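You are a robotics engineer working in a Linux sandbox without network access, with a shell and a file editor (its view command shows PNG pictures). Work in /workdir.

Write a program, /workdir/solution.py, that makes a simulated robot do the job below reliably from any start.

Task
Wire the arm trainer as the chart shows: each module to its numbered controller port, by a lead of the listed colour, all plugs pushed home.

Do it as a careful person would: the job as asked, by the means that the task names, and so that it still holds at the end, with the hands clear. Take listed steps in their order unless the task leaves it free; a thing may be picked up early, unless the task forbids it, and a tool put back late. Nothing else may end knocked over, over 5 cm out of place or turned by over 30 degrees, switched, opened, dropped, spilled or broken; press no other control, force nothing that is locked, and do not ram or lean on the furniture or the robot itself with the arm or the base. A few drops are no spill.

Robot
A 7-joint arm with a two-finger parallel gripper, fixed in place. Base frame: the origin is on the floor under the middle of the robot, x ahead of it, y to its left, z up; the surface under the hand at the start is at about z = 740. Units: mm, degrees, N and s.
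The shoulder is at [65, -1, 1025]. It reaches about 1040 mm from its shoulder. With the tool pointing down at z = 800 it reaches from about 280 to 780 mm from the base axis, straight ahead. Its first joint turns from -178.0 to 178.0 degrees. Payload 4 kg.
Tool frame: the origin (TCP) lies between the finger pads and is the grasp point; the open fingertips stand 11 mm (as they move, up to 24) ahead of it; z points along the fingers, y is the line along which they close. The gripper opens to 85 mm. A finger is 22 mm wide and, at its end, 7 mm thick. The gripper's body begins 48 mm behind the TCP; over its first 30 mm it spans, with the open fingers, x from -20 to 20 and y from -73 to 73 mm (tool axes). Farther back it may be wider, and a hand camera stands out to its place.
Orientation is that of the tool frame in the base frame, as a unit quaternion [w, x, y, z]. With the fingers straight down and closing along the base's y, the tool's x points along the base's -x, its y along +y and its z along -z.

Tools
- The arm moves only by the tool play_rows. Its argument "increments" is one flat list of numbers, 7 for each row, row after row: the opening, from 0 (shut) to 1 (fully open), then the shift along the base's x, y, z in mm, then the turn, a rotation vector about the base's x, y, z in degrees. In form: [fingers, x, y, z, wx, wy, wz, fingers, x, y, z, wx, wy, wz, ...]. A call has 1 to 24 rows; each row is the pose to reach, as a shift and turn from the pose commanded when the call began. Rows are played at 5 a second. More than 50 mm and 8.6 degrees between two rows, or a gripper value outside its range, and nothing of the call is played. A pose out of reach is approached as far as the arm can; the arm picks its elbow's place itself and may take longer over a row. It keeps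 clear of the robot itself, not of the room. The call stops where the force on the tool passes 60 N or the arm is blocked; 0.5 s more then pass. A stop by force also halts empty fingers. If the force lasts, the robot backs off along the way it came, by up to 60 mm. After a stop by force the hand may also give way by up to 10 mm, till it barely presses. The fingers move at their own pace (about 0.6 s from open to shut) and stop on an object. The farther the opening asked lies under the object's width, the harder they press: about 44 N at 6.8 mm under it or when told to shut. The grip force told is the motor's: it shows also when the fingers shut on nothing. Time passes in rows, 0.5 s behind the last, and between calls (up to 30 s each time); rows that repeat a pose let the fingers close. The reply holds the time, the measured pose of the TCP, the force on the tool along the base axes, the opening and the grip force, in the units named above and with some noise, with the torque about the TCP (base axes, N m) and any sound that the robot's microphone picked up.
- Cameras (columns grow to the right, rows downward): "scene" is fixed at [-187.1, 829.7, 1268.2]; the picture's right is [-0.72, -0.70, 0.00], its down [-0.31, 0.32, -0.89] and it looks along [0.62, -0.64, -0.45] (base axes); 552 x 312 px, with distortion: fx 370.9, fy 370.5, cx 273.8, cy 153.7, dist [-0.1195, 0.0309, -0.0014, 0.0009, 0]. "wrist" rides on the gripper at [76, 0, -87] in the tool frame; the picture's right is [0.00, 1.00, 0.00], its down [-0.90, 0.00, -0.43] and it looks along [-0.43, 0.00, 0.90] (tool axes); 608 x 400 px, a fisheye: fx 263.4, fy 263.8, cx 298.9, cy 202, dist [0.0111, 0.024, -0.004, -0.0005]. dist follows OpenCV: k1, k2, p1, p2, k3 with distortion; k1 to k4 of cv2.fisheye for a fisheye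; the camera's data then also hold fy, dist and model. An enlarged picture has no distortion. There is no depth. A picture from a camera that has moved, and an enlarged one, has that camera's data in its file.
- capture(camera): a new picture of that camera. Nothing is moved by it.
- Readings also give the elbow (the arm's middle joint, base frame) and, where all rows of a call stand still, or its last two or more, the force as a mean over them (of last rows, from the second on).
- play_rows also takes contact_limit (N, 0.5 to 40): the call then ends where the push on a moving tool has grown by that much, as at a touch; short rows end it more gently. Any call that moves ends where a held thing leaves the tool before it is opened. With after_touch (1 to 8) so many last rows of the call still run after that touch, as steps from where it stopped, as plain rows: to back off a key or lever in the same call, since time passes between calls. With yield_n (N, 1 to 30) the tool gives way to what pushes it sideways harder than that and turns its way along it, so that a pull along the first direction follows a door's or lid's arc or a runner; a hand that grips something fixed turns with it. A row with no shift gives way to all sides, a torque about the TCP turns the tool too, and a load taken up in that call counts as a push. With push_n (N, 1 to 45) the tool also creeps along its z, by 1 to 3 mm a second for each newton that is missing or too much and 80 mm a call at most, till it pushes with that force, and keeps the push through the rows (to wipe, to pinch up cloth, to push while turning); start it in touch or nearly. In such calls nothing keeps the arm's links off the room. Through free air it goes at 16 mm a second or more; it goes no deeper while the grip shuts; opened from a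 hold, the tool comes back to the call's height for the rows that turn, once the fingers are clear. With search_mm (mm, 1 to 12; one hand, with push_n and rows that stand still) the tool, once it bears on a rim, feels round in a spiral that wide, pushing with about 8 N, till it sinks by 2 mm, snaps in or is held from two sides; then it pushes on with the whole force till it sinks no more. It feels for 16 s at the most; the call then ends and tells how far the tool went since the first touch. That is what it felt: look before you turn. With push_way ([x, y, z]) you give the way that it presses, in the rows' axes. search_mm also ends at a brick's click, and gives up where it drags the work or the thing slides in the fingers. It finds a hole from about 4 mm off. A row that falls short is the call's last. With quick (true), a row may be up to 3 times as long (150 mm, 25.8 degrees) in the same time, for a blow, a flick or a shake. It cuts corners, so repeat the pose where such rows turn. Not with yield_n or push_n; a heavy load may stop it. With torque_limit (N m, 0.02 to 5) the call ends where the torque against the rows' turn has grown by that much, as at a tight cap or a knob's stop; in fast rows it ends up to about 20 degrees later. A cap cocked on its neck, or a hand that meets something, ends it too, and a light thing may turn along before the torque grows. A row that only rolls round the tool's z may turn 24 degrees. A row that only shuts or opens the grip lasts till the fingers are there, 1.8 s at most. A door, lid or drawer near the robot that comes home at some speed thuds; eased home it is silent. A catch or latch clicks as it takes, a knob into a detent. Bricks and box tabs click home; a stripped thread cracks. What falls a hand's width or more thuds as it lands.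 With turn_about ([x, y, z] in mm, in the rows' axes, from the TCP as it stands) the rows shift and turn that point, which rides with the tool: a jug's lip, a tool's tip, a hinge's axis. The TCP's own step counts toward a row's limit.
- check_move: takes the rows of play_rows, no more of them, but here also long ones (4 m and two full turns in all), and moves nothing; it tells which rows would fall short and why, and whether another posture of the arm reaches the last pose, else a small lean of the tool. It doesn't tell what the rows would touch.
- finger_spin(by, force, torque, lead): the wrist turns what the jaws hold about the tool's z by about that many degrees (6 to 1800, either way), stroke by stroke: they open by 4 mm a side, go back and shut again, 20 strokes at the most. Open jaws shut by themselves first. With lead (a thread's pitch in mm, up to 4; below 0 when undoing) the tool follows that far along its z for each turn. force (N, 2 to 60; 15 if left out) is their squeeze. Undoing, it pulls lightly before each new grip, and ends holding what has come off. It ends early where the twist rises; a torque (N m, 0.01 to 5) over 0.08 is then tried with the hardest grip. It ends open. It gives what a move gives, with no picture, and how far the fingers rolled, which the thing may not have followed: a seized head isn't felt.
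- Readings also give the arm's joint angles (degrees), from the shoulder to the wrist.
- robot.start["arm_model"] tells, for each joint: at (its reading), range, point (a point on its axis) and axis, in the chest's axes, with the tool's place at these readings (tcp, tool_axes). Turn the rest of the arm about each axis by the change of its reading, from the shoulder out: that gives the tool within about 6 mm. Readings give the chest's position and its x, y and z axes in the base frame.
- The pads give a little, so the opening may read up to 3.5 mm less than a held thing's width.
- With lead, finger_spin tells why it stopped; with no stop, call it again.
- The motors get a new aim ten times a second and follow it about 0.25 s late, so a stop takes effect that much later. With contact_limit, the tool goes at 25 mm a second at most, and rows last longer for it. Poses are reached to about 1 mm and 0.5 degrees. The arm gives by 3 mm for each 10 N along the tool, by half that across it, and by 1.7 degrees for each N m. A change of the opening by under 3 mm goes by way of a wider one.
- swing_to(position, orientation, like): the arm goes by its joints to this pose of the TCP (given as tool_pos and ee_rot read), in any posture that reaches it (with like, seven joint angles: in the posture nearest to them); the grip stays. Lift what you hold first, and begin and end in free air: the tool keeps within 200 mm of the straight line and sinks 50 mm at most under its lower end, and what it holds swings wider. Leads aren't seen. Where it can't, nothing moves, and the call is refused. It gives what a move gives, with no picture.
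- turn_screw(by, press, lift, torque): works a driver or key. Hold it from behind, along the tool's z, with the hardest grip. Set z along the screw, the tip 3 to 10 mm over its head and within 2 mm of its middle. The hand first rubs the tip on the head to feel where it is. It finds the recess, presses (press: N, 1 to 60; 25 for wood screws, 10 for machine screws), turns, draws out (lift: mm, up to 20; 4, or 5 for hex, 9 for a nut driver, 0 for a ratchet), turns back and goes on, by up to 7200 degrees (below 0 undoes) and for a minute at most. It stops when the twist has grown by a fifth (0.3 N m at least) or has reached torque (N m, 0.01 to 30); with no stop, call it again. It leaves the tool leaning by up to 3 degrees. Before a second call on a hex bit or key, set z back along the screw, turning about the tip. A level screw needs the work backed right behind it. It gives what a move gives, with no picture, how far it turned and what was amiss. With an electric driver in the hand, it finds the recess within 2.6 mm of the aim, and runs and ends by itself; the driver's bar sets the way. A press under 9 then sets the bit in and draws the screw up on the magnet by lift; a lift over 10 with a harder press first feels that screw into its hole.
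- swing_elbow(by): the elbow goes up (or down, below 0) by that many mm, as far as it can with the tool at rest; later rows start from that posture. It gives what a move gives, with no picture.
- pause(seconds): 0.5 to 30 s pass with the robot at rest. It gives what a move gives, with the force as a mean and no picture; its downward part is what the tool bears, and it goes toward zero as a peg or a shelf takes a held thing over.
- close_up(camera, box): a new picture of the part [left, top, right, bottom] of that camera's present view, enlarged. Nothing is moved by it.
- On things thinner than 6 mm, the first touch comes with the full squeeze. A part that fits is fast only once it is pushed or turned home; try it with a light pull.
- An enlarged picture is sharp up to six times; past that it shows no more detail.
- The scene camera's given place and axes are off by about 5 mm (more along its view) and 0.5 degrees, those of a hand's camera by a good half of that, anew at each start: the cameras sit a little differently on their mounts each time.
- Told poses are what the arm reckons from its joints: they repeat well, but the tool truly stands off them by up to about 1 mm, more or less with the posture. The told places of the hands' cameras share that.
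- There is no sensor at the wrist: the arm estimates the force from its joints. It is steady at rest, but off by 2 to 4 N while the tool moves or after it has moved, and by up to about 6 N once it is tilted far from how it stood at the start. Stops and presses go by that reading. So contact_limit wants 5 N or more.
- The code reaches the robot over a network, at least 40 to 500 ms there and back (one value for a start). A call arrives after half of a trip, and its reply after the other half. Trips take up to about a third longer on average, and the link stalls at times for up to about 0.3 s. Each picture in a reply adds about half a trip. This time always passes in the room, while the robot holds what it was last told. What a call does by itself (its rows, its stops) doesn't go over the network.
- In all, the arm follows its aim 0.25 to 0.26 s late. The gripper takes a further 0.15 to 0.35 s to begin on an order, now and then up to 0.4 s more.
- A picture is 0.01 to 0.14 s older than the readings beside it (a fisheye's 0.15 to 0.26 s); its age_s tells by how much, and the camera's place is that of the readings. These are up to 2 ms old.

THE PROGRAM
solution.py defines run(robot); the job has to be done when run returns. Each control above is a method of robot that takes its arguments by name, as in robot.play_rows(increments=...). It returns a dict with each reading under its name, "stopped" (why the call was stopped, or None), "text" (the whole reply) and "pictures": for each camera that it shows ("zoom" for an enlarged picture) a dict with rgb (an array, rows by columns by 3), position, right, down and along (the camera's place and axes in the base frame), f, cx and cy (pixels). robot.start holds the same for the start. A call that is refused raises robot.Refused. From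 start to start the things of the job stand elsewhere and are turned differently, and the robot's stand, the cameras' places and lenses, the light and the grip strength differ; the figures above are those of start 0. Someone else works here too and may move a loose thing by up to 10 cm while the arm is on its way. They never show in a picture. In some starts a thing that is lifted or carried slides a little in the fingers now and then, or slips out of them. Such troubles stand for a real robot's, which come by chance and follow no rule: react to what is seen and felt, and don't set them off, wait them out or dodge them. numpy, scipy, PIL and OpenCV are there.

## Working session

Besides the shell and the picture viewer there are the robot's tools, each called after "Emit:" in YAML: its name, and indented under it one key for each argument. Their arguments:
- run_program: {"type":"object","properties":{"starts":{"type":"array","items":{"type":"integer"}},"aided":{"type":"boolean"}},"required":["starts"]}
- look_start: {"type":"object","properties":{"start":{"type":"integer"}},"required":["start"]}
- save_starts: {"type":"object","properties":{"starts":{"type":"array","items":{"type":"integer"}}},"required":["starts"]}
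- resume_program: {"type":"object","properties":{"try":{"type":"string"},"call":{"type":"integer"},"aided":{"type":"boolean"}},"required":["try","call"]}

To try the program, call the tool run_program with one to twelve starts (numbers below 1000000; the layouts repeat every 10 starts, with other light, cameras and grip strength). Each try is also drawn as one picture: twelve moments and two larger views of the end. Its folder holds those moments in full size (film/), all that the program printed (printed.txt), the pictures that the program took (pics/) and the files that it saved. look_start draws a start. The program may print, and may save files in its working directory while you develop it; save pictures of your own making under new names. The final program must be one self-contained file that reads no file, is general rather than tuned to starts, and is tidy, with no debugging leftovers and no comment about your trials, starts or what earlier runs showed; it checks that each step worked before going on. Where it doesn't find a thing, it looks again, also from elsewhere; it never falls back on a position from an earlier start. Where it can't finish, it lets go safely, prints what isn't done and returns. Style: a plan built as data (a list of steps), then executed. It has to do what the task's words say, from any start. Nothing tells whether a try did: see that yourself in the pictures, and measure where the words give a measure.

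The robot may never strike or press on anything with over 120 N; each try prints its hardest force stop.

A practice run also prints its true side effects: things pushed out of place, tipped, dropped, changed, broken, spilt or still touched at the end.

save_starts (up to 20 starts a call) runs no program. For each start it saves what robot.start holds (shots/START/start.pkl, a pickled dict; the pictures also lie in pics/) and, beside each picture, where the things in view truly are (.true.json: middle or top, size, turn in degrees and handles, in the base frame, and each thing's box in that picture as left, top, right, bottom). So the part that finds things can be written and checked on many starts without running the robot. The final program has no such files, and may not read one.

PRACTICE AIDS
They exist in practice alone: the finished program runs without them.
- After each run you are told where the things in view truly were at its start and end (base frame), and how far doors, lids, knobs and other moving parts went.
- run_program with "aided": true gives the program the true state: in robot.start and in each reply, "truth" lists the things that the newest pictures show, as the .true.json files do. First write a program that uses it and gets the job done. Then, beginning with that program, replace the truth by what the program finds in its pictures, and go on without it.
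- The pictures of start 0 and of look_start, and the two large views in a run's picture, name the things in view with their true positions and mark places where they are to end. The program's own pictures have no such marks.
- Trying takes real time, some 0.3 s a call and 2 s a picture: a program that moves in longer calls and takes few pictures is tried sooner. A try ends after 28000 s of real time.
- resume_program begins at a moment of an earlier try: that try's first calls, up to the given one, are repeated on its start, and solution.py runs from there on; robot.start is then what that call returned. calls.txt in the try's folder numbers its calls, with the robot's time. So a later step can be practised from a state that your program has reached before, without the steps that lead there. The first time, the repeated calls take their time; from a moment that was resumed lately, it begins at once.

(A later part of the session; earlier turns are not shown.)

```bash
cd /workdir && sed -n 331,660p src/d_work.py; cat src/hook.py
```

```text
        return standing(point + height * UP, side) @ inv(self.grip)

    def best_side(self, socket, other_end):
        """The bearing from which the hand best brings the plug to a socket, and its cost.

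        The cable leaves on the far side. The camera comes low, where it could catch on any cable.
        """
        hole, sides = self.bench.socket(socket), np.arange(0, 360, 10)
        seated = self.over(hole, sides, -PIN)
        astray = abs(wrap(sides - bearing(hole - other_end)))
        column = apply(seated, CAMERA_BLOCK)[:, None] + np.outer((0, 20, 40, 60), UP)
        snags = np.clip(1 - self.bench.top.sample(column, self.arch_gaps) / 40, 0, 1).mean(1)
        cost = (np.maximum(self.burden(seated), self.arm.strain(shifted(seated, 80 * UP)))
                + (astray / 30) ** 2 + np.clip(astray - 100, 0, 40) + 40 * snags)
        dbg2("side", socket, wrap(sides[cost.argmin()] - bearing(self.bench.deck[:3, 0])), "astray", astray[cost.argmin()], "snags", snags[cost.argmin()], "cost", cost.min())  #D
        return sides[cost.argmin()], cost.min()

    def arch_to(self, goal):
        """Takes the held plug to above a pose, all the way so high that its lead stays clear of the others."""
        poses = self.arm.path(self.arm.pose, goal)
        boots = apply(poses @ self.grip, BOOT) - self.tether - PLUG_HEIGHT * UP
        span = norm(boots[:, :2], axis=1)
        leash = np.clip(max(span[0], span[-1] + 15), 170, 205)
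        rise = np.sqrt(np.maximum(leash ** 2 - span ** 2, 55 ** 2)) - boots[:, 2]
        self.arm.move(*shifted(poses, np.maximum(rise, 22 - self.clearance(poses)[1])[:, None] * UP))

    def depth(self, hole):
        return hole[2] - apply(self.arm.pose @ self.grip, TIP)[2]

    def sweep_clear(self, view, hole, side):
        """Pushes a cable that lies at the hole aside with the pin; tells whether there was one."""
        points = hole + 2 * UP + raster((-10, 10, -10, 10), 0.5)
        covered = points[self.cable_at(view, self.arm.pose @ self.grip, points) & (level_distance(points, hole) < 10)]
        if len(covered) < 40:
            return False
        middle = covered.mean(0)
        away = np.linalg.svd(covered - middle, full_matrices=False)[2][1]
        away *= np.sign(away @ (middle - hole) + 1e-6)
        start = hole + away * (away @ (middle - hole) - 8)
        dbg("SWEEP", len(covered), euler("Z", side).T @ (middle - hole), euler("Z", side).T @ away)  #D
        self.arm.move(self.over(start, side, 14), self.over(start, side, 5))
        self.arm.feel(-3.7 * UP)
        self.arm.feel(hole + 24 * away - start, step=4, limit=5)
        self.arm.feel(-8 * away, step=4, limit=8)
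        self.arm.move(shifted(self.arm.pose, 13 * UP), self.over(hole, side, 14))
        return True

    def sight_hole(self, view, hole):
        """Where the hole is as this picture has it, if its ring shows."""
        sunk = hole - RING_DEPTH * UP
        for ring in find_rings(view, frame(origin=sunk), (-18, 18, -18, 18), 0.6)[:1]:
            ray = unit(ring - place(view.pose))
            dbg("ring", (ring - sunk), "ray", ring + ray * (ray @ (sunk - ring)) - sunk)  #D
            return hole + (ring + ray * (ray @ (sunk - ring)) - sunk) * [1, 1, 0]
        dbg("NO RING")  #D
        return hole

    def insert(self, socket, side):
        """Pushes the held plug home into a socket and lets it go."""
        arm, bench = self.arm, self.bench
        hole, blocked = bench.socket(socket), False
        offsets = [(0, 0), (2.3, 0), (-2.3, 0), (0, 2.3), (0, -2.3), (4.4, 0), (-4.4, 0)]
        dbg("insert", socket, SOCKETS[socket], "side", wrap(side - bearing(bench.deck[:3, 0])))  #D
        self.travel(self.over(hole, side, 14), 30)
        for _ in range(8):
            view = self.photo_of_held()
            if blocked and self.sweep_clear(view, hole, side):
                view = self.photo_of_held()
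            self.check_grip(view, 0.7)
            if self.burden(self.over(hole, side, -PIN)) >= UNFIT:
                raise Trouble("the plug has slid too far in the fingers")
            aim = self.sight_hole(view, hole) + euler("Z", side) @ [*offsets[0], 0]
            arm.move(self.over(aim, side, 11), self.over(aim, side, 3.5))
            arm.feel(-15 * UP, step=1.5)
            entered = self.depth(hole) > 4.5
            blocked = entered or self.depth(hole) < -1.5
            dbg("depth", self.depth(hole), "offset", offsets[0], "off", euler("Z", side).T @ (apply(arm.pose @ self.grip, TIP) - aim))  #D
            if entered and self.push_home(hole):
                dbg("home", euler("Z", side).T @ (apply(arm.pose @ self.grip, TIP) - aim), "from hole", euler("Z", side).T @ (apply(arm.pose @ self.grip, TIP) - hole))  #D
                bench.seated[socket] = Plug(self.colour, inv(bench.deck) @ standing(hole - PIN * UP, side))
                self.tools[socket] = inv(bench.deck) @ arm.pose
                arm.fingers(AJAR)
                self.grip = None
                arm.move(shifted(arm.pose, -45 * arm.pose[:3, 2]))
                self.rise_clear()
                return
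            if not blocked:
                offsets.append(offsets.pop(0))
            self.draw_out(hole)
            arm.move(self.over(hole, side, 14))
        raise Trouble("the plug doesn't go in")

    def push_home(self, hole):
        """Pushes the entered plug on till it snaps in; the arm is left bearing nothing."""
        aimed, snapped = self.depth(hole), False
        for target in (PIN + 5, PIN + 8, PIN + 11):     # the arm gives way, so these set the force
            before = self.depth(hole)
            snapped = "snap" in self.arm.nudge((aimed - target) * UP, 4)["text"]
            aimed = target
            dbg("push", snapped, self.depth(hole), self.arm.reply["force"])  #D
            if snapped or self.depth(hole) < min(before + 1, PIN - 5):
                break
        self.arm.nudge((aimed - self.depth(hole)) * UP, 2)
        return snapped

    def draw_out(self, hole):
        """Draws the held plug straight up till its pin is free."""
        for _ in range(3):
            if self.depth(hole) > -3:
                self.arm.feel((self.depth(hole) + 6) * UP, step=3, limit=25)
        if self.depth(hole) > -1:
            raise Trouble("the plug sticks in the socket")

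    def unplug(self, socket):
        """Takes a seated plug out again, gripping it as it was put in."""
        arm, bench = self.arm, self.bench
        tool, plug = bench.deck @ self.tools[socket], bench.seated[socket]
        dbg("UNPLUG", socket)  #D
        arm.asked = AJAR
        self.travel(shifted(tool, -45 * tool[:3, 2]), 90)
        arm.move(shifted(tool, -25 * tool[:3, 2]))
        if arm.feel(place(tool) - place(arm.pose), step=4):
            raise Trouble("the fingers landed on something")
        self.close_on(plug.colour, bench.deck @ plug.pose)
        self.draw_out(bench.socket(socket))
        del bench.seated[socket]
        bench.map_relief()
        self.tether = bench.socket(socket)
        arm.move(shifted(arm.pose, 50 * UP))
        self.check_grip(self.photo_of_held(), 1.5)

    # ------------------------------------------------------------------------ one lead

    def open_sockets(self, step):
        return [socket for socket in step.sockets if socket not in self.bench.seated]

    def loose_ends(self, step):
        """The loose plugs of this step's lead; each plug belongs to the lead that was last nearest."""
        plugs = [plug for plug in self.bench.loose if plug.colour == step.colour]
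        wanted = [(other, k) for other in self.ends if other.colour == step.colour
                  for k in range(len(self.open_sockets(other)))]
        doubt = np.reshape([np.sqrt(level_distance(place(plug.pose), self.ends[other][k]))
                            + 60 * max(0, 0.85 - plug.agreement) for other, k in wanted for plug in plugs],
                           (len(wanted), len(plugs)))
        found = []
        for row, column in zip(*linear_sum_assignment(doubt)):
            other, k = wanted[row]
            self.ends[other][k] = place(plugs[column].pose)
            found += [plugs[column]] * (other == step)
        return found

    def advance(self, step, afresh):
        """Does the next thing for a lead: seats one of its plugs, or lays it where that can be done.

        afresh: a plug that is already seated is taken out, to lift the lead from where it can't be got at.
        """
        bench = self.bench
        anchor = next((socket for socket in step.sockets if socket in bench.seated), None)
        lead = sorted(self.loose_ends(step), key=self.grasp_cost)
        self.map_room(lead)
        if anchor is not None and (afresh or lead and self.grasp_cost(lead[0]) >= UNFIT):
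            self.unplug(anchor)
            anchor, upright, mates = None, True, lead
        elif lead:
            mates = lead[1:]
            self.tether = place(lead[-1].pose) if anchor is None else bench.socket(anchor)
            upright = self.pick(lead[0])
        else:
            raise Trouble(f"no {step.colour} plug is to be seen")
        if anchor is not None:
            self.finish(step, upright)
        else:
            tip = apply(mates[0].pose, 0.6 * TIP) if mates else self.tether
            if not (upright and self.begin(step, tip)):
                self.lay_out(step, tip)

    def begin(self, step, tip):
        """Lays the free plug within reach of a socket and seats the held one there, if that can be done."""
        options = []
        for first, second in (step.sockets, step.sockets[::-1]):
            spot, laying = self.find_spot(self.bench.socket(first))
            side, seating = self.best_side(first, place(spot))
            later = self.best_side(second, self.bench.socket(first))[1]
            dbg("option", SOCKETS[first], "spot", apply(inv(self.bench.deck), place(spot)), laying, "seating", seating, later)  #D
            if seating < UNFIT:
                options.append((laying + 0.5 * (seating + later), first, spot, side))
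        if not options:
            return False
        _, socket, spot, side = min(options, key=lambda option: option[0])
        self.ends[step][:] = place(spot), self.bench.socket(socket)
        self.lay(tip, spot, self.over(self.bench.socket(socket), side, 0))
        self.insert(socket, side)
        return True

    def finish(self, step, upright):
        """Seats the lead's second plug, or else puts it where it can be gripped for that."""
        socket, = self.open_sockets(step)
        side, cost = self.best_side(socket, self.tether)
        if upright and cost < UNFIT:
            self.ends[step][0] = self.bench.socket(socket)
            self.arch_to(self.over(self.bench.socket(socket), side, 14))
            self.insert(socket, side)
        else:
            spot, _ = self.find_spot(self.tether, by_hand=True)
            self.ends[step][0] = place(spot)
            self.put_down(spot)

    def lay_out(self, step, tip):
        """Lays the whole lead down so that the held plug can be gripped anew from behind."""
        head, tail = self.find_lane()
        self.ends[step][:] = place(tail), place(head)
        self.lay(tip, tail, head @ inv(self.grip))
        self.put_down(head)

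    def let_go(self):
        """Frees the hand after trouble and raises it; a plug that it holds is put down first."""
        arm = self.arm
        if self.grip is not None and arm.holds():
            try:
                if arm.feel(30 * UP, step=5, limit=10):
                    raise Trouble("the lead is caught")
                self.put_down(self.find_spot(self.tether, by_hand=True)[0])
            except Trouble as trouble:
                dbg("TROUBLE in letting go", trouble)  #D
                for _ in range(4):
                    drop = min(self.clearance(arm.pose))
                    if drop < 12 or arm.feel(min(drop - 8, 110) * -UP, step=5):
                        break
        self.grip = None
        arm.fingers(AJAR)
        self.rise_clear()

    def connect(self, step):
        """Works at a step till both of its plugs are seen to sit, or it has gone wrong too often."""
        setbacks = 0
        for _ in range(12):
            if not self.open_sockets(step) or self.patience <= 0:
                return
            try:
                self.advance(step, afresh=setbacks % 4 == 3)
                setbacks += setbacks % 4 == 3
                self.bench.look()
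            except Trouble as trouble:
                dbg_trouble(self, trouble)  #D
                setbacks += 1
                self.patience -= 1
                with suppress(Trouble):
                    self.let_go()
                with suppress(Trouble):
                    self.bench.look((0, 0, -130, 130)[setbacks % 4])


# ---------------------------------------------------------------------------- the plan

Step = namedtuple("Step", "title colour sockets ends")
Lead = namedtuple("Lead", "awkward colour ends points")


def find_leads(bench):
    """The leads on the mat; first those with a plug that can be gripped from behind as it lies."""
    plugs, leads = sorted(bench.loose, key=lambda plug: -plug.agreement), []
    while plugs and plugs[0].agreement > 0.78:
        first = plugs.pop(0)
        gaps = [norm(place(plug.pose) - place(first.pose)) if plug.colour == first.colour else np.inf for plug in plugs]
        poses = np.array([first.pose, (plugs.pop(np.argmin(gaps)) if min(gaps, default=np.inf) < CABLE else first).pose])
        awkward = bench.arm.strain(poses[:, None] @ GRASPS.tool[GRASPS.upright]).min() >= UNFIT
        leads.append(Lead(awkward, first.colour, tuple(map(tuple, place(poses))),
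                          apply(inv(bench.deck) @ poses, np.outer(range(-150, 30, 20), AHEAD)).reshape(-1, 3)))
    return sorted(leads, key=lambda lead: lead.awkward)


def make_plan(bench, wiring):
    """One step for each row of the chart, with a lead for it, in an order that leaves room for the later ones."""
    leads = find_leads(bench)
    leads += [Lead(True, colour, (tuple(place(bench.deck)),) * 2, np.zeros((1, 3))) for colour, *_ in wiring]
    ends = SOCKETS[[sockets for _, *sockets in wiring]]

    # A lead hinders a later one by lying over its sockets, or by taking up the controller's top,
    # where the spare plug of a connection far from the mat has to be laid.
    runs = np.linspace(ends[:, 0], ends[:, 1], 30, axis=1)
    gaps = norm(runs[:, None, :, None] - ends[None, :, None], axis=-1).min((2, 3))
    inner = np.clip((PLATE[1] - abs(ends[..., 0]).max(1) - 100) / 100, 0, 1)
    hindrance = np.exp(-(gaps / 25) ** 2) + inner

    # Other spare plugs are laid on the mat, where leads must have made room.
    spots = (ends[:, :, None] + 230 * heading(np.arange(0, 360, 5))).reshape(len(ends), -1, 3)
    on_mat = (abs(abs(spots[..., 0]) - 345) < 65) & (abs(spots[..., 1]) < MAT[3] - 30)
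    room = [np.array([cdist(points[usable], lead.points).min(1) for lead in leads])
            for points, usable in zip(spots, on_mat)]

    @lru_cache(None)
    def order(rows, left):
        """The least cost of doing these rows with the leads that are left, and the pairs of both in turn."""
        options = []
        for row in rows:
            lead = min(k for k in left if leads[k].colour == wiring[row][0])
            cramped = 1 - min(room[row][list(left - {lead})].min(0, initial=70).max(initial=0) / 70, 1)
            cost, rest = order(rows - {row}, left - {lead})
            cost += hindrance[row, list(rows - {row})].sum() + 3 * cramped + 0.1 * len(rows) * leads[lead].awkward
            options.append((cost, ((row, lead), *rest)))
        return min(options, default=(0, ()))

    return [Step(f"row {row + 1} of the chart ({leads[k].colour} lead)", leads[k].colour, wiring[row][1:], leads[k].ends)
            for row, k in order(frozenset(range(len(wiring))), frozenset(range(len(leads))))[1]]


def run(robot):
    arm = Arm(robot)
    try:
        bench = Bench(arm)
        wiring = bench.read_wiring()
        bench.look()
    except Trouble as trouble:
        print(f"Not done: nothing is wired, since {trouble}.")
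        return
    plan = make_plan(bench, wiring)
    wirer = Wirer(arm, bench, plan)
    for step in 3 * plan:           # what failed, or came loose later, is taken up again
        if wirer.open_sockets(step): dbg("STEP", step.title, SOCKETS[list(step.sockets)], apply(inv(bench.deck), step.ends).round())  #D
        wirer.connect(step)
    for step in plan:
        if wirer.open_sockets(step):
            print(f"Not done: {step.title}.")


# ---- development hooks (not part of the final program)
import time as _time, pickle as _pickle, traceback as _tb
_LOG = open("log.txt", "w"); _N = [0, 0]; _T0 = _time.time(); _ARM = [None]
def _fmt(x):
    if isinstance(x, np.ndarray): return str(np.round(x.astype(float), 2).tolist())
    if isinstance(x, (float, np.floating)): return f"{x:.2f}"
    return str(x)
def dbg(*a):
    print(f"[{_N[0]}]", *map(_fmt, a), file=_LOG, flush=True)
def dbg2(*a): dbg("  ..", *a)
def dbg_top(bench):
    im = bench.top.rgb.copy()
    for p in bench.loose:
        a, b = np.rint(bench.top.project(apply(p.pose, [[0, 0, 0], [40, 0, 0]]))).astype(int).tolist()
        cv2.arrowedLine(im, a, b, (255, 0, 255), 1); cv2.putText(im, str(p.strand), a, 0, 0.5, (255, 255, 255), 1)
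    cv2.imwrite(f"top{_N[0]:04d}.jpg", im[80:-80, 130:-130, ::-1], [1, 88])
    state = {k: v for k, v in bench.__dict__.items() if k in ("home", "deck", "seated", "gains", "marks")}
    state["mount"] = bench.arm.mount; state["seated"] = {k: tuple(p) for k, p in bench.seated.items()}
    _pickle.dump(state, open(f"state{_N[0]:04d}.pkl", "wb"))
class _Rec:
    def __init__(s, robot):
        s.robot = robot; s.start = robot.start; s.Refused = robot.Refused
        s.f = open("calls.pkl", "wb"); _pickle.dump(("start", {}, robot.start), s.f)
    def __getattr__(s, name):
        def call(**k):
            _N[0] += 1
            try: r = getattr(s.robot, name)(**k)
            except s.Refused as e:
                dbg("REFUSED", name, e); _pickle.dump((name, k, str(e)), s.f); raise
            _pickle.dump((name, k, r), s.f); s.f.flush()
            if "tool_pos" in r:
                extra = [l for l in r["text"].split("\n") if l.startswith(("heard", "stopped", "out of"))]
                dbg2(name, len(k.get("increments", [])) // 7, "t", r["t"], "real", int(_time.time() - _T0), "p", r["tool_pos"], "F", r["force"], "o", r["opening"], "q", np.round(r["joint angles"]).astype(int).tolist(), *[e[:90] for e in extra])
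            return r
        return call
_run = run
def run(robot):
    try: _run(_Rec(robot))
    except Exception:
        dbg("CRASH", _tb.format_exc()); print("CRASH")
    dbg("END cpu", _time.process_time(), "real", _time.time() - _T0)
_LIMIT = [7]
def dbg_trouble(w, trouble):
    dbg("TROUBLE", trouble); _N[1] += 1
    if _N[1] >= _LIMIT[0] or _time.time() - _T0 > 5400: w.patience = 0; dbg("ABORT")
def dbg_grip(w):
    if "truth" not in w.arm.robot.start or w.colour not in ("orange", "yellow"): return
    held = w.arm.pose @ w.grip
    sv = View.of(w.arm.robot.start["pictures"]["scene"]); px = sv.project(place(held)); h = 70 * sv.scale(place(held))
    try: r = w.arm.call("close_up", camera="scene", box=[int(max(px[0] - h, 0)), int(max(px[1] - h, 0)), int(min(px[0] + h, 552)), int(min(px[1] + h, 312))])
    except Trouble: return
    ts = [t for t in r["truth"] if t["name"] == w.colour + " plug"]
    if ts:
        t = min(ts, key=lambda t: norm(np.array(t["centre"]) - place(held)))
        dbg("   TRUE", apply(inv(held), np.array(t["centre"], float)) - [3, 0, 0], "tilt", t["tilt"], "est", np.degrees(np.arccos(-held[2, 0])), "force", w.arm.reply["finger_force"])
```

```bash
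cd /workdir && cat build.py dev/ed.py dev/rp.py dev/summ.py dev/lg.sh dev/tops.py; ls dev runs
```

```text
"""build.py [final | extra.py ...]: joins src/ into solution.py"""
import sys,glob,re
text=''.join(open(f).read() for f in sorted(glob.glob('/workdir/src/[a-z]_*.py')))
if sys.argv[1:2]==['final']:
    text=''.join(l for l in text.splitlines(True) if not l.rstrip().endswith('#D')).rstrip()+'\n'
else:
    text+=''.join(open(f).read() for f in sys.argv[1:])+open('/workdir/src/hook.py').read()
open('/workdir/solution.py','w').write(text); compile(text,'solution.py','exec'); print(len(text.splitlines()),'lines')
def sub(path, old, new):
    path='/workdir/src/'+path; t=open(path).read(); assert t.count(old)==1,(path,old,t.count(old)); open(path,'w').write(t.replace(old,new))
def between(path, a, b, new):
    path='/workdir/src/'+path; t=open(path).read(); i=t.index(a); j=t.index(b,i) if b else len(t); open(path,'w').write(t[:i]+new+t[j:])
A,B,C,D='a_base.py','b_arm.py','c_survey.py','d_work.py'
"""offline helpers: S = the built solution, calls(run) = recorded calls"""
import sys,os,pickle,numpy as np,cv2
os.makedirs('/tmp/rp',exist_ok=True); os.chdir('/tmp/rp'); sys.path.insert(0,'/workdir')
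import solution as S
from numpy.linalg import inv,norm
np.set_printoptions(precision=2,suppress=True,linewidth=200)
def calls(run):
    out=[]
    with open(f'/workdir/runs/{run}/calls.pkl','rb') as f:
        while True:
            try: out.append(pickle.load(f))
            except EOFError: return out
def state(run,n=None):
    fs=sorted(f for f in os.listdir(f'/workdir/runs/{run}') if f.startswith('state') and (n is None or int(f[5:9])<=n))
    return pickle.load(open(f'/workdir/runs/{run}/{fs[-1]}','rb'))
def view(c,n,mount=np.eye(4)):
    v=S.View.of(list(c[n][2]['pictures'].values())[0]); v.pose=v.pose@mount; return v
class Fake:
    class Refused(Exception): pass
    def __init__(s,c,at=0): s.c=c; s.start=c[0][2]; s.i=at
    def __getattr__(s,name):
        def f(**k):
            s.i+=1
            while s.c[s.i][0]!=name: s.i+=1
            return s.c[s.i][2]
        return f
def pose_at(c,n):
    while not(isinstance(c[n][2],dict) and 'tool_pos' in c[n][2]): n-=1
    return c[n][2]
def bench_at(run,n,c=None):
    """the bench as it was after the look that ended with call n"""
    c=c or calls(run); b=S.Bench.__new__(S.Bench); b.arm=S.Arm(Fake(c,n-3)); st=state(run,n); b.arm.mount=st.pop('mount'); b.__dict__.update(st); b.seated={k:S.Plug(*p) for k,p in b.seated.items()}
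    b.arm.take(pose_at(c,n)); b.arm.move=lambda *a,**k:None; b.arm.unwind=lambda:None
    b.look(); return b
def sheet(ims,n,W,out='a',names=None):
    ims=[cv2.resize(i if i.ndim==3 else cv2.cvtColor(i,cv2.COLOR_GRAY2RGB),(W,int(i.shape[0]*W/i.shape[1])),interpolation=cv2.INTER_AREA if i.shape[1]>W else cv2.INTER_LINEAR) for i in ims]
    for i,t in zip(ims,names or []): cv2.putText(i,str(t),(3,12),0,0.45,(255,0,255),1)
    rows=[]
    for k in range(0,len(ims),n):
        r=ims[k:k+n]; H=max(i.shape[0] for i in r); r=np.hstack([np.pad(i,((0,H-i.shape[0]),(0,0),(0,0))) for i in r]); rows.append(np.pad(r,((0,0),(0,n*W-r.shape[1]),(0,0))))
    cv2.imwrite(f'/workdir/v/{out}.png',np.vstack(rows)[...,::-1])
"""summ.py GLOB: one line per step"""
import re,sys,glob,numpy as np
for f in sorted(glob.glob(f'/workdir/runs/{sys.argv[1]}/log.txt')):
    out=[f[14:-8]]; t=0
    for l in open(f):
        m=re.match(r'\[(\d+)\] (.*)',l)
        if not m: continue
        n,s=m[1],m[2]
        if s.startswith('  ..'):
            k=re.search(r' t (\S+)',s); t=float(k[1]) if k else t
            if 'pop' in s or 'thud' in s: out[-1]+=f' <{n} '+s[s.index('heard')+7:][:12]+'>'
            continue
        if s.startswith('ABORT'): out[-1]+=' ABORT'; break
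        if s.startswith('STEP'): out.append(f'  {n}@{t:.0f}s row{s[9:11]}:')
        elif s.startswith('pick'):
            k=re.match(r'pick \w+ \[(.*?), (.*?), (.*?)\] head (\S+) grasp (\d+) (\S+)',s); out[-1]+=f' P{n}({float(k[1]):.0f},{float(k[2]):.0f},h{float(k[4]):.0f})g{k[5]}'
        elif s.startswith(('lay at','put at')):
            k=re.match(r'(...) at \[(.*?), (.*?), (.*?)\] head (\S+)',s); out[-1]+=f' {k[1]}({float(k[2]):.0f},{float(k[3]):.0f},h{float(k[5]):.0f})'
        elif s.startswith('insert'):
            k=re.match(r'insert (\d+) .* side (\S+)',s); out[-1]+=f' I{k[1]}/{float(k[2]):.0f}'
        elif s.startswith('depth'): out[-1]+='.' if float(s.split()[1])>4.5 else 'x'
        elif s.startswith('home'): out[-1]+='!'
        elif s.startswith('NO RING'): out[-1]+='n'
        elif s.startswith('TROUBLE'): out[-1]+=f' **{n} '+s[8:48]+'**'
        elif s.split()[0] in ('SWEEP','HOOKED','SHORT','SWING','UNSEATED','UNPLUG','OPENING','OVER','CRASH','ABORT','REFUSED','chart'): out[-1]+=f' {s.split()[0]}{n}'
        elif s.startswith('END'): out.append('  '+s+f' t {t}')
    print('\n'.join(out))
#!/bin/bash
# lg.sh RUN lo hi [all]
if [ -z "$4" ]; then F='^\[[0-9]*\]   \.\.'; else F='blob\|seated'; fi
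awk -F'[][]' -v a=$2 -v b=$3 '$2>=a && $2<=b' /workdir/runs/$1/log.txt | grep -v "$F" | sed 's/real [0-9]* //; s/stopped in row/STOP/; s/: the force on.*//' | cut -c1-${W:-190}
import sys,glob; sys.path.insert(0,'/workdir/dev')
from rp import *
run=sys.argv[1]; lo,hi=(int(a) for a in sys.argv[2:4]); n=int(sys.argv[4]) if len(sys.argv)>4 else 3
fs=[f for f in sorted(glob.glob(f'/workdir/runs/{run}/top*.jpg')) if lo<=int(f[-8:-4])<=hi]
sheet([cv2.imread(f)[:,60:-60,::-1] for f in fs],n,1800//n,names=[f[-8:-4] for f in fs]); print(len(fs))
dev:
base.py
base2.py
e1.py
e2.py
e3.py
e4.py
e5.py
ed.py
ef.py
first.py
held1.py
lays.py
lg.sh
m1.py
m2.py
m3.py
m4.py
m5.py
m6.py
oy.py
plan_test.py
psheet.py
rp.py
sheet.py
summ.py
t.py
t1.py
tops.py
vis0.py

runs:
002_start1
003_start0
004_start0
005_start0
005_start1
005_start2
005_start3
005_start4
005_start5
005_start6
005_start7
005_start8
005_start9
006_start0
007_start0
008_start10
008_start13
008_start15
008_start17
009_start10
009_start17
010_start10
010_start17
011_start20
011_start23
012_start21
012_start22
012_start23
012_start24
012_start25
012_start26
012_start27
012_start28
013_start30
013_start31
013_start32
013_start33
013_start34
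013_start35
013_start36
013_start37
```

```bash
cd /workdir && python dev/summ.py '013_start3[1356]' | cut -c1-900
```

```text
013_start31
  23@39s row8 : P25(-274,-53,h-0)g5 lay(43,2,h45) I12/175.! P52(19,-43,h78)g34 put(43,20,h14) P67(58,41,h37)g10 I4/145.!
  87@163s row5 : P89(-276,-124,h0)g5 lay(323,76,h-0) I15/175 **104 the plug has slid too far in the fingers** put(381,-68,h-0) P118(374,-61,h49)g10 OVER118 lay(287,-76,h-15) SHORT127 SHORT128 SHORT130 SWING130 REFUSED131 **131 swing_to was refused: it found no way th** put(389,-76,h-30) SWING139 P145(396,-72,h-57)g9 OVER145 lay(288,-76,h-15) I9/155.! P173(260,-106,h-15)g12 OVER173 I15/-76.!
  193@403s row1 : P195(-275,53,h0)g10 lay(-297,73,h180) I1/-25.! P222(-330,95,h-174)g18 put(-314,73,h180) P238(-318,77,h-163)g18 I13/-16n.!
  259@531s row6 : P261(275,-164,h180)g18 lay(321,-144,h-0) I14/175 **275 the plug has slid too far in the fingers** put(389,-128,h15) SWING284 P290(326,-168,h-37)g11 lay(-315,-80,h-165) I0/-15n.! P318(-289,-53,h-102)g18 I14/-75.!
  339@705s row7 : P341(-274,124,h0)g12 lay(-357,-71,h-165) I18/-65.! SWING365 P371(-239,-69,h-139)g21 put(-365,56,h180) P386(-360,61,h172)g7 I2/-76x.!
  412@861s row4 : P414(274,-92,h180)g27 OVER414 lay(-267,140,h65) put(-392,-122,h-135) P435(-290,121,h73)g10 lay(271,-42,h-1) I7/164.! SWING457 P463(255,-62,h33)g34 OPENING466 put(271,-42,h-0) P481(269,-45,h26)g48 put(271,-42,h-0) P496(269,-46,h24)g18 I17/-55.!
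  516@1057s row10: P518(-275,19,h0)g5 lay(296,-84,h-15) I8/-155nxxx.! P560(285,-108,h-17)g10 I16/-36.!
  580@1172s row2 : P582(276,53,h-180)g27 lay(-267,140,h65) put(-392,-122,h-135) P603(-392,-120,h-134)g5 lay(-366,-79,h-166) I10/14.! P631(-360,-83,h-173)g7 I3/15.!
  652@1324s row3 : P654(272,123,h179)g22 lay(-267,141,h65) put(-392,-121,h-135) P674(-388,-118,h-139)g5 lay(-365,74,h179) I11/4.! SWING696 P702(-362,50,h175)g7 OPENING705 I5/-25.!
  727@1474s row9 : P729(275,-11,h173)g41 lay(-399,-147,h-105) put(-322,132,h75) P750(-322,135,h62)g5 lay(288,-42,h-0) I6/-85x.! P782(264,-43,h-25)g10 I19/-35.!
  END cpu 160.33 real 4056.47 t 1623.8
013_start33 SWING13
  24@48s row8 : P26(-275,-53,h-0)g5 lay(43,2,h45) I12/-15 **40 the plug has slid too far in the fingers** put(-50,12,h165) P54(-47,16,h157)g5 OVER54 lay(43,2,h45) I12/-75x.! P87(56,-22,h41)g15 SHORT93 I4/145.!
  108@244s row6 : P110(-276,-19,h0)g5 lay(-314,-46,h180) I0/5.! P137(-315,-37,h-175)g16 I14/-75.!
  158@360s row1 : P160(-275,90,h0)g5 lay(-313,39,h-165) I1/5.! P187(-309,26,h-171)g19 put(-313,73,h180) P203(-315,72,h-177)g5 I13/-75x.!
  229@516s row7 : P231(-275,124,h0)g7 lay(-357,-71,h-165) I18/-45.! HOOKED252 HOOKED255 HOOKED258 HOOKED261 <264 pop> <265 thud> SWING265 P271(-340,-104,h-159)g10 I2/-71xxx.x **310 the plug has slid too far in the fingers** put(-338,-116,h-146) UNSEATED322 P324(-351,-116,h168)g15 OPENING327 OPENING330 **330 the fingers didn't close on the plug alo** P338(-351,-115,h166)g15 OPENING341 OPENING344 **344 the fingers didn't close on the plug alo** UNPLUG350 <356 pop> lay(-353,87,h139) I18/-51.! P378(-338,53,h104)g10 I2/-71.!
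  399@888s row2 : P401(315,59,h-176)g20 lay(-293,98,h79) put(-337,-133,h-131) P422(-289,83,h106)g13 lay(-315,39,h139) I10/-11.! SWING444 P450(-300,-1,h113)g5 I3/9.! SWING467
  471@1062s row3 : P473(311,130,h-175)g106 lay(-274,110,h74) put(-338,-116,h-146) SWING489 P495(-354,-119,h-145)g5 lay(-328,-13,h-146) I11/-1nxn.! P528(-302,-19,h-126)g34 put(-348,19,h-161) P543(-347,20,h-146)g6 I5/-21.!
  564@1276s row5 : P566(-245,-154,h20)g5 lay(318,109,h4) I15/-81nxn. SWEEP595nxxxx.! P634(255,96,h5)g5 OPENING637 I9/-71x.!
  662@1468s row10: P664(333,-151,h-175)g28 lay(265,144,h109) put(361,-129,h-41) SWING680 P686(280,129,h80)g7 lay(301,95,h64) I16/-31.! P714(279,89,h66)g15 I8/-171nxnxxn.!
  749@1664s row4 : P751(328,-80,h-175)g35 lay(-304,-171,h-76) put(-370,86,h94) P772(-372,85,h76)g5 lay(408,147,h19) I17/-81x.! P804(299,109,h19)g55 put(413,79,h19) P819(412,76,h2)g5 OPENING822 OPENING825 **825 the fingers didn't close on the plug alo** P833(412,74,h2)g9 put(417,139,h19) P849(417,140,h19)g5 put(417,139,h19) P865(417,138,h18)g5 put(417,139,h19) P881(417,139,h18)g5 put(417,139,h19) P897(417,138,h17)g5 put(417,139,h19) P913(417,139,h18)g5 put(417,139,h19) P929(418,139,h18)g5 put(417,139,h19) P945(417,139,h18)g5 put(417,139,h19)
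  959@2079s row9 : P961(318,30,h-175)g20 lay(280,154,h99) put(327,-132,h-41) SWING977 P983(280,104,h106)g5 lay(286,-33,h4) I6/-81x.! UNPLUG1014 <1021 pop> lay(286,-33,h4) I6/-91.! P1044(234,-31,h25)g18 OPENING1047 OPENING1051 **1051 the fingers didn't close on the plug alo** P1059(240,-31,h30)g41 put(286,-33,h4) P1074(273,-33,h24)g11 I19/-41.!
  1094@2395s row6 : UNPLUG1094 OPENING1100 **1100 the fingers didn't close on the plug alo** ABORT
013_start35
  23@41s row8 : P25(-275,-53,h-0)g7 lay(43,3,h30) I12/175.! SWING47 P53(3,-41,h85)g34 put(51,11,h-0) <63 thud> UNPLUG66 <72 pop> lay(43,3,h30) I12/175.! P94(-1,-43,h75)g34 put(51,11,h-0) P109(51,14,h-9)g5 I4/125.!
  129@262s row6 : P131(-275,19,h0)g10 lay(-314,-47,h180) I0/5.! P157(-318,-51,h-165)g16 I14/-75.!
  178@367s row1 : P180(-275,91,h-0)g7 lay(-314,38,h-165) I1/5.! P207(-318,25,h-179)g19 put(-314,72,h180) P223(-317,71,h165)g17 put(-313,72,h180) P239(-317,68,h166)g17 I13/-15n.!
  260@527s row7 : P262(-275,125,h0)g5 lay(-365,21,h-165) I18/-55 **276 the plug has slid too far in the fingers** put(-262,140,h45) SWING284 P290(-272,146,h29)g5 OPENING293 lay(-365,21,h-165) I18/-65 **307 the plug has slid too far in the fingers** put(-262,140,h45) SWING315 P321(-267,142,h41)g5 OPENING324 lay(-365,21,h-165) I18/-65 **338 the plug has slid too far in the fingers** put(-271,148,h30) SWING346 P352(-274,152,h32)g5 OPENING355 OPENING358 **358 the fingers didn't close on the plug alo** P366(-356,-2,h-159)g7 lay(-365,22,h-165) I18/-65x.! P399(-321,-1,h131)g19 I2/-75.!
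  420@893s row2 : P422(275,54,h180)g27 lay(-263,146,h55) put(-399,-46,h-135) P442(-399,-49,h-155)g5 lay(-339,13,h150) I10/-15.! P470(-357,0,h125)g17 I3/15.! SWING487
  491@1050s row3 : P493(276,125,h180)g20 lay(-263,146,h55) put(-399,-46,h-135) P513(-400,-50,h-159)g5 lay(-365,72,h180) I11/5xxxx.! P560(-362,50,h177)g7 I5/5........ **643 the plug doesn't go in** put(-364,73,h180) P657(-342,73,h133)g15 I5/-25.!
  677@1381s row5 : P679(-275,-125,h-0)g5 lay(315,120,h-0) I15/175.! SWING701 P707(291,115,h21)g10 OPENING710 I9/-145.!
  731@1500s row10: P733(275,-163,h-180)g28 lay(299,136,h105) put(373,-144,h-45) SWING749 P755(312,118,h75)g5 lay(289,77,h-0) I8/-85x.! UNPLUG785 <792 pop> lay(289,77,h-0) I8/-85.! UNPLUG812 <819 pop> lay(289,77,h-0) I8/-85x.! SWING841 UNPLUG845 <852 pop> lay(289,77,h-0) I8/-85.! UNPLUG873 <880 pop> lay(289,77,h-0) I8/-85n.! P902(227,51,h-17)g52 put(289,60,h-0) P917(285,57,h9)g11 I16/-35.! SWING934
  938@1947s row4 : P940(275,-91,h180)g35 lay(260,128,h115) put(381,-136,h-45) P963(261,109,h129)g6 lay(374,77,h-0) I17/-85.! P990(310,72,h-22)g43 put(330,-67,h-45) P1005(320,-58,h-57)g17 put(391,111,h-0) P1021(380,113,h6)g10 put(391,111,h-0) P1037(380,111,h5)g10 put(391,111,h-0) P1053(381,110,h5)g10 put(391,110,h-0) P1069(381,110,h5)g5 put(391,110,h-0) P1085(380,110,h5)g10 put(391,110,h-0) P1101(380,112,h6)g10 put(391,110,h-0) P1117(381,111,h5)g5 put(391,110,h-0) P1133(381,110,h5)g5 put(391,110,h-0)
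  1147@2347s row9 : P1149(275,19,h180)g27 lay(282,136,h105) put(356,-144,h-45) SWING1166 P1172(296,109,h107)g5 lay(381,-119,h-30) I19/175nx **1190 the plug has slid too far in the fingers** ABORT
013_start36 SWING13
  24@45s row8 : P26(-275,-53,h-0)g5 lay(-33,96,h104) I12/-16.! P53(-49,92,h73)g10 I4/134.! SWING70
  74@158s row6 : P76(-275,18,h0)g5 lay(-314,-45,h179) I0/4.! P102(-319,-48,h-164)g16 I14/-76x.!
  128@273s row1 : P130(-275,91,h0)g7 lay(-314,40,h-166) I1/-6.! P157(-310,29,h-172)g17 put(-313,74,h179) P173(-315,74,h-178)g5 I13/-26 **183 the plug has slid too far in the fingers** put(51,10,h-31) P196(51,15,h-55)g14 I13/-36.!
  216@460s row7 : P218(-275,124,h0)g10 lay(-365,57,h179) I18/-76 **232 the plug has slid too far in the fingers** put(-262,141,h44) SWING240 P246(-370,57,h174)g5 lay(-364,57,h179) I18/-66nxnxnxnxn.! P294(-332,13,h117)g17 I2/-86.!
  315@672s row2 : P317(274,52,h179)g20 lay(-256,141,h59) put(-391,-87,h-151) P338(-390,-85,h-151)g5 lay(-357,-53,h179) I10/-6.! P365(-361,-67,h-178)g7 put(-357,-70,h-166) P381(-361,-72,h-168)g5 put(-357,-70,h-166) P397(-359,-71,h-169)g5 put(-357,-70,h-166) P413(-358,-72,h-169)g5 put(-357,-70,h-166) P429(-360,-71,h-169)g5 put(-357,-70,h-166) P445(-358,-71,h-169)g5 put(-357,-70,h-166) P461(-359,-71,h-169)g5 put(-357,-70,h-166) P477(-359,-71,h-169)g5 put(-357,-70,h-166) P493(-359,-71,h-169)g5 put(-357,-70,h-166) P509(-358,-70,h-169)g5 put(-357,-70,h-166) SWING520
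  524@1071s row3 : P526(275,124,h-180)g101 lay(-138,124,h29) put(-391,-19,h-151) SWING541 P547(-391,-18,h-153)g5 lay(-364,74,h179) I11/-6nxn.! P580(-365,41,h-175)g10 I5/-26.!
  601@1237s row5 : P603(-275,-125,h0)g5 lay(306,76,h-1) I15/-86x.! P635(241,65,h2)g48 put(290,93,h44) P650(288,104,h25)g11 I9/-66.!
  670@1382s row10: P672(274,-163,h180)g28 lay(-393,-132,h-116) put(-279,107,h44) P693(-280,107,h36)g5 lay(289,76,h-1) I8/-86x.! SWING720 P726(241,58,h5)g48 put(289,76,h44) P741(286,74,h13)g16 I16/-46x.!
  767@1595s row4 : P769(274,-91,h180)g28 lay(-393,-132,h-116) put(-279,107,h44) SWING785 P791(-280,106,h38)g5 lay(375,109,h14) I17/174.! SWING814 P820(317,78,h22)g10 put(391,75,h14) P836(391,76,h15)g5 put(391,92,h14) P852(391,92,h14)g5 put(382,49,h-1) P868(383,50,h1)g5 put(382,49,h-1) P884(382,50,h0)g5 put(391,92,h14) P900(391,92,h15)g5 put(391,92,h14) P916(391,92,h15)g5 put(382,49,h-1) P932(382,50,h1)g5 put(391,92,h14) P948(391,92,h15)g5 put(382,50,h-1) P964(383,50,h0)g5 put(391,92,h14)
  978@1987s row9 : P980(274,-19,h-180)g27 OVER980 SHORT985 lay(-394,-132,h-116) SHORT987 put(-279,107,h44) SWING998 P1004(-285,113,h30)g5 lay(346,-97,h-22) I19/178.! P1031(347,-105,h-21)g10 I6/-92x.!
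  1056@2164s row2 : P1058(-386,-53,h-179)g5 put(-360,-64,h-172) P1074(-361,-64,h-170)g5 put(-360,-64,h-172) P1090(-361,-64,h-171)g5 put(-360,-64,h-172) P1106(-361,-64,h-171)g5 put(-360,-64,h-172) P1122(-361,-64,h-171)g5 put(-360,-64,h-172) P1138(-361,-64,h-170)g5 put(-360,-64,h-172) P1154(-360,-65,h-169)g5 put(-360,-64,h-172) P1170(-361,-63,h-172)g5 put(-360,-64,h-172) P1186(-360,-64,h-169)g5 put(-360,-64,h-172) P1202(-360,-64,h-170)g5 put(-360,-64,h-172) P1218(-360,-64,h-170)g5 put(-360,-64,h-172) P1234(-360,-64,h-170)g5 put(-360,-64,h-172)
  1248@2491s row4 : P1250(379,25,h4)g7 OPENING1253 put(381,36,h8) P1269(381,37,h7)g5 put(381,36,h8) P1285(380,36,h7)g5 put(379,19,h8) P1301(378,21,h4)g5 put(378,19,h8) P1317(379,20,h3)g7 put(379,19,h8) P1333(380,20,h3)g7 put(379,19,h8) P1349(379,19,h3)g7 put(379,19,h8) P1365(379,20,h4)g5 put(378,19,h8) P1381(378,21,h3)g5 put(381,36,h8) P1397(381,37,h6)g7 put(379,19,h8) P1413(379,20,h2)g7 put(378,19,h8) P1429(379,21,h3)g7 put(378,19,h8)
  1443@2818s row2 : P1445(-360,-64,h-171)g5 put(-360,-64,h-172) P1461(-360,-64,h-169)g5 put(-360,-64,h-172) P1477(-360,-63,h-171)g5 put(-360,-64,h-172) P1493(-361,-65,h-170)g5 put(-360,-64,h-172) P1509(-360,-64,h-170)g5 put(-360,-64,h-172) P1525(-360,-64,h-170)g5 put(-360,-64,h-172) P1541(-360,-65,h-170)g5 put(-360,-64,h-172) P1557(-360,-63,h-170)g5 put(-360,-64,h-172) P1573(-361,-64,h-170)g5 put(-360,-64,h-172) P1589(-360,-64,h-171)g5 put(-359,-64,h-172) P1605(-360,-64,h-170)g5 put(-360,-64,h-172) P1621(-359,-64,h-170)g5 put(-360,-64,h-172)
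  1635@3148s row4 : P1637(379,21,h3)g7 put(379,19,h8) P1653(378,20,h2)g7 put(378,19,h8) P1669(379,20,h3)g7 put(381,36,h8) P1685(380,36,h5)g7 put(381,36,h8) P1701(381,36,h6)g5 put(378,19,h8) P1717(378,20,h3)g5 put(379,19,h8) P1733(379,21,h3)g7 put(379,19,h8) P1749(378,19,h4)g5 put(381,36,h8) P1765(380,37,h8)g5 put(378,19,h8) P1781(378,21,h3)g5 put(379,19,h8) P1797(379,20,h3)g5 put(379,19,h8) P1813(378,20,h2)g7 put(381,36,h8)
  END cpu 399.23 real 7442.13 t 3471.4
```

```bash
cd /workdir && ls runs/013_start31 | head -20; ls runs/013_start31/film; python dev/tops.py 013_start31 770 830 2
```

```text
calls.pkl
calls.txt
film
film.png
log.txt
pics
printed.txt
solution.py
state0016.pkl
state0023.pkl
state0050.pkl
state0065.pkl
state0087.pkl
state0116.pkl
state0143.pkl
state0171.pkl
state0193.pkl
state0220.pkl
state0236.pkl
state0259.pkl
00_0s.png
01_48s.png
02_96s.png
03_149s.png
04_253s.png
05_368s.png
06_568s.png
07_784s.png
08_970s.png
09_1139s.png
10_1408s.png
11_1624s.png
2
```

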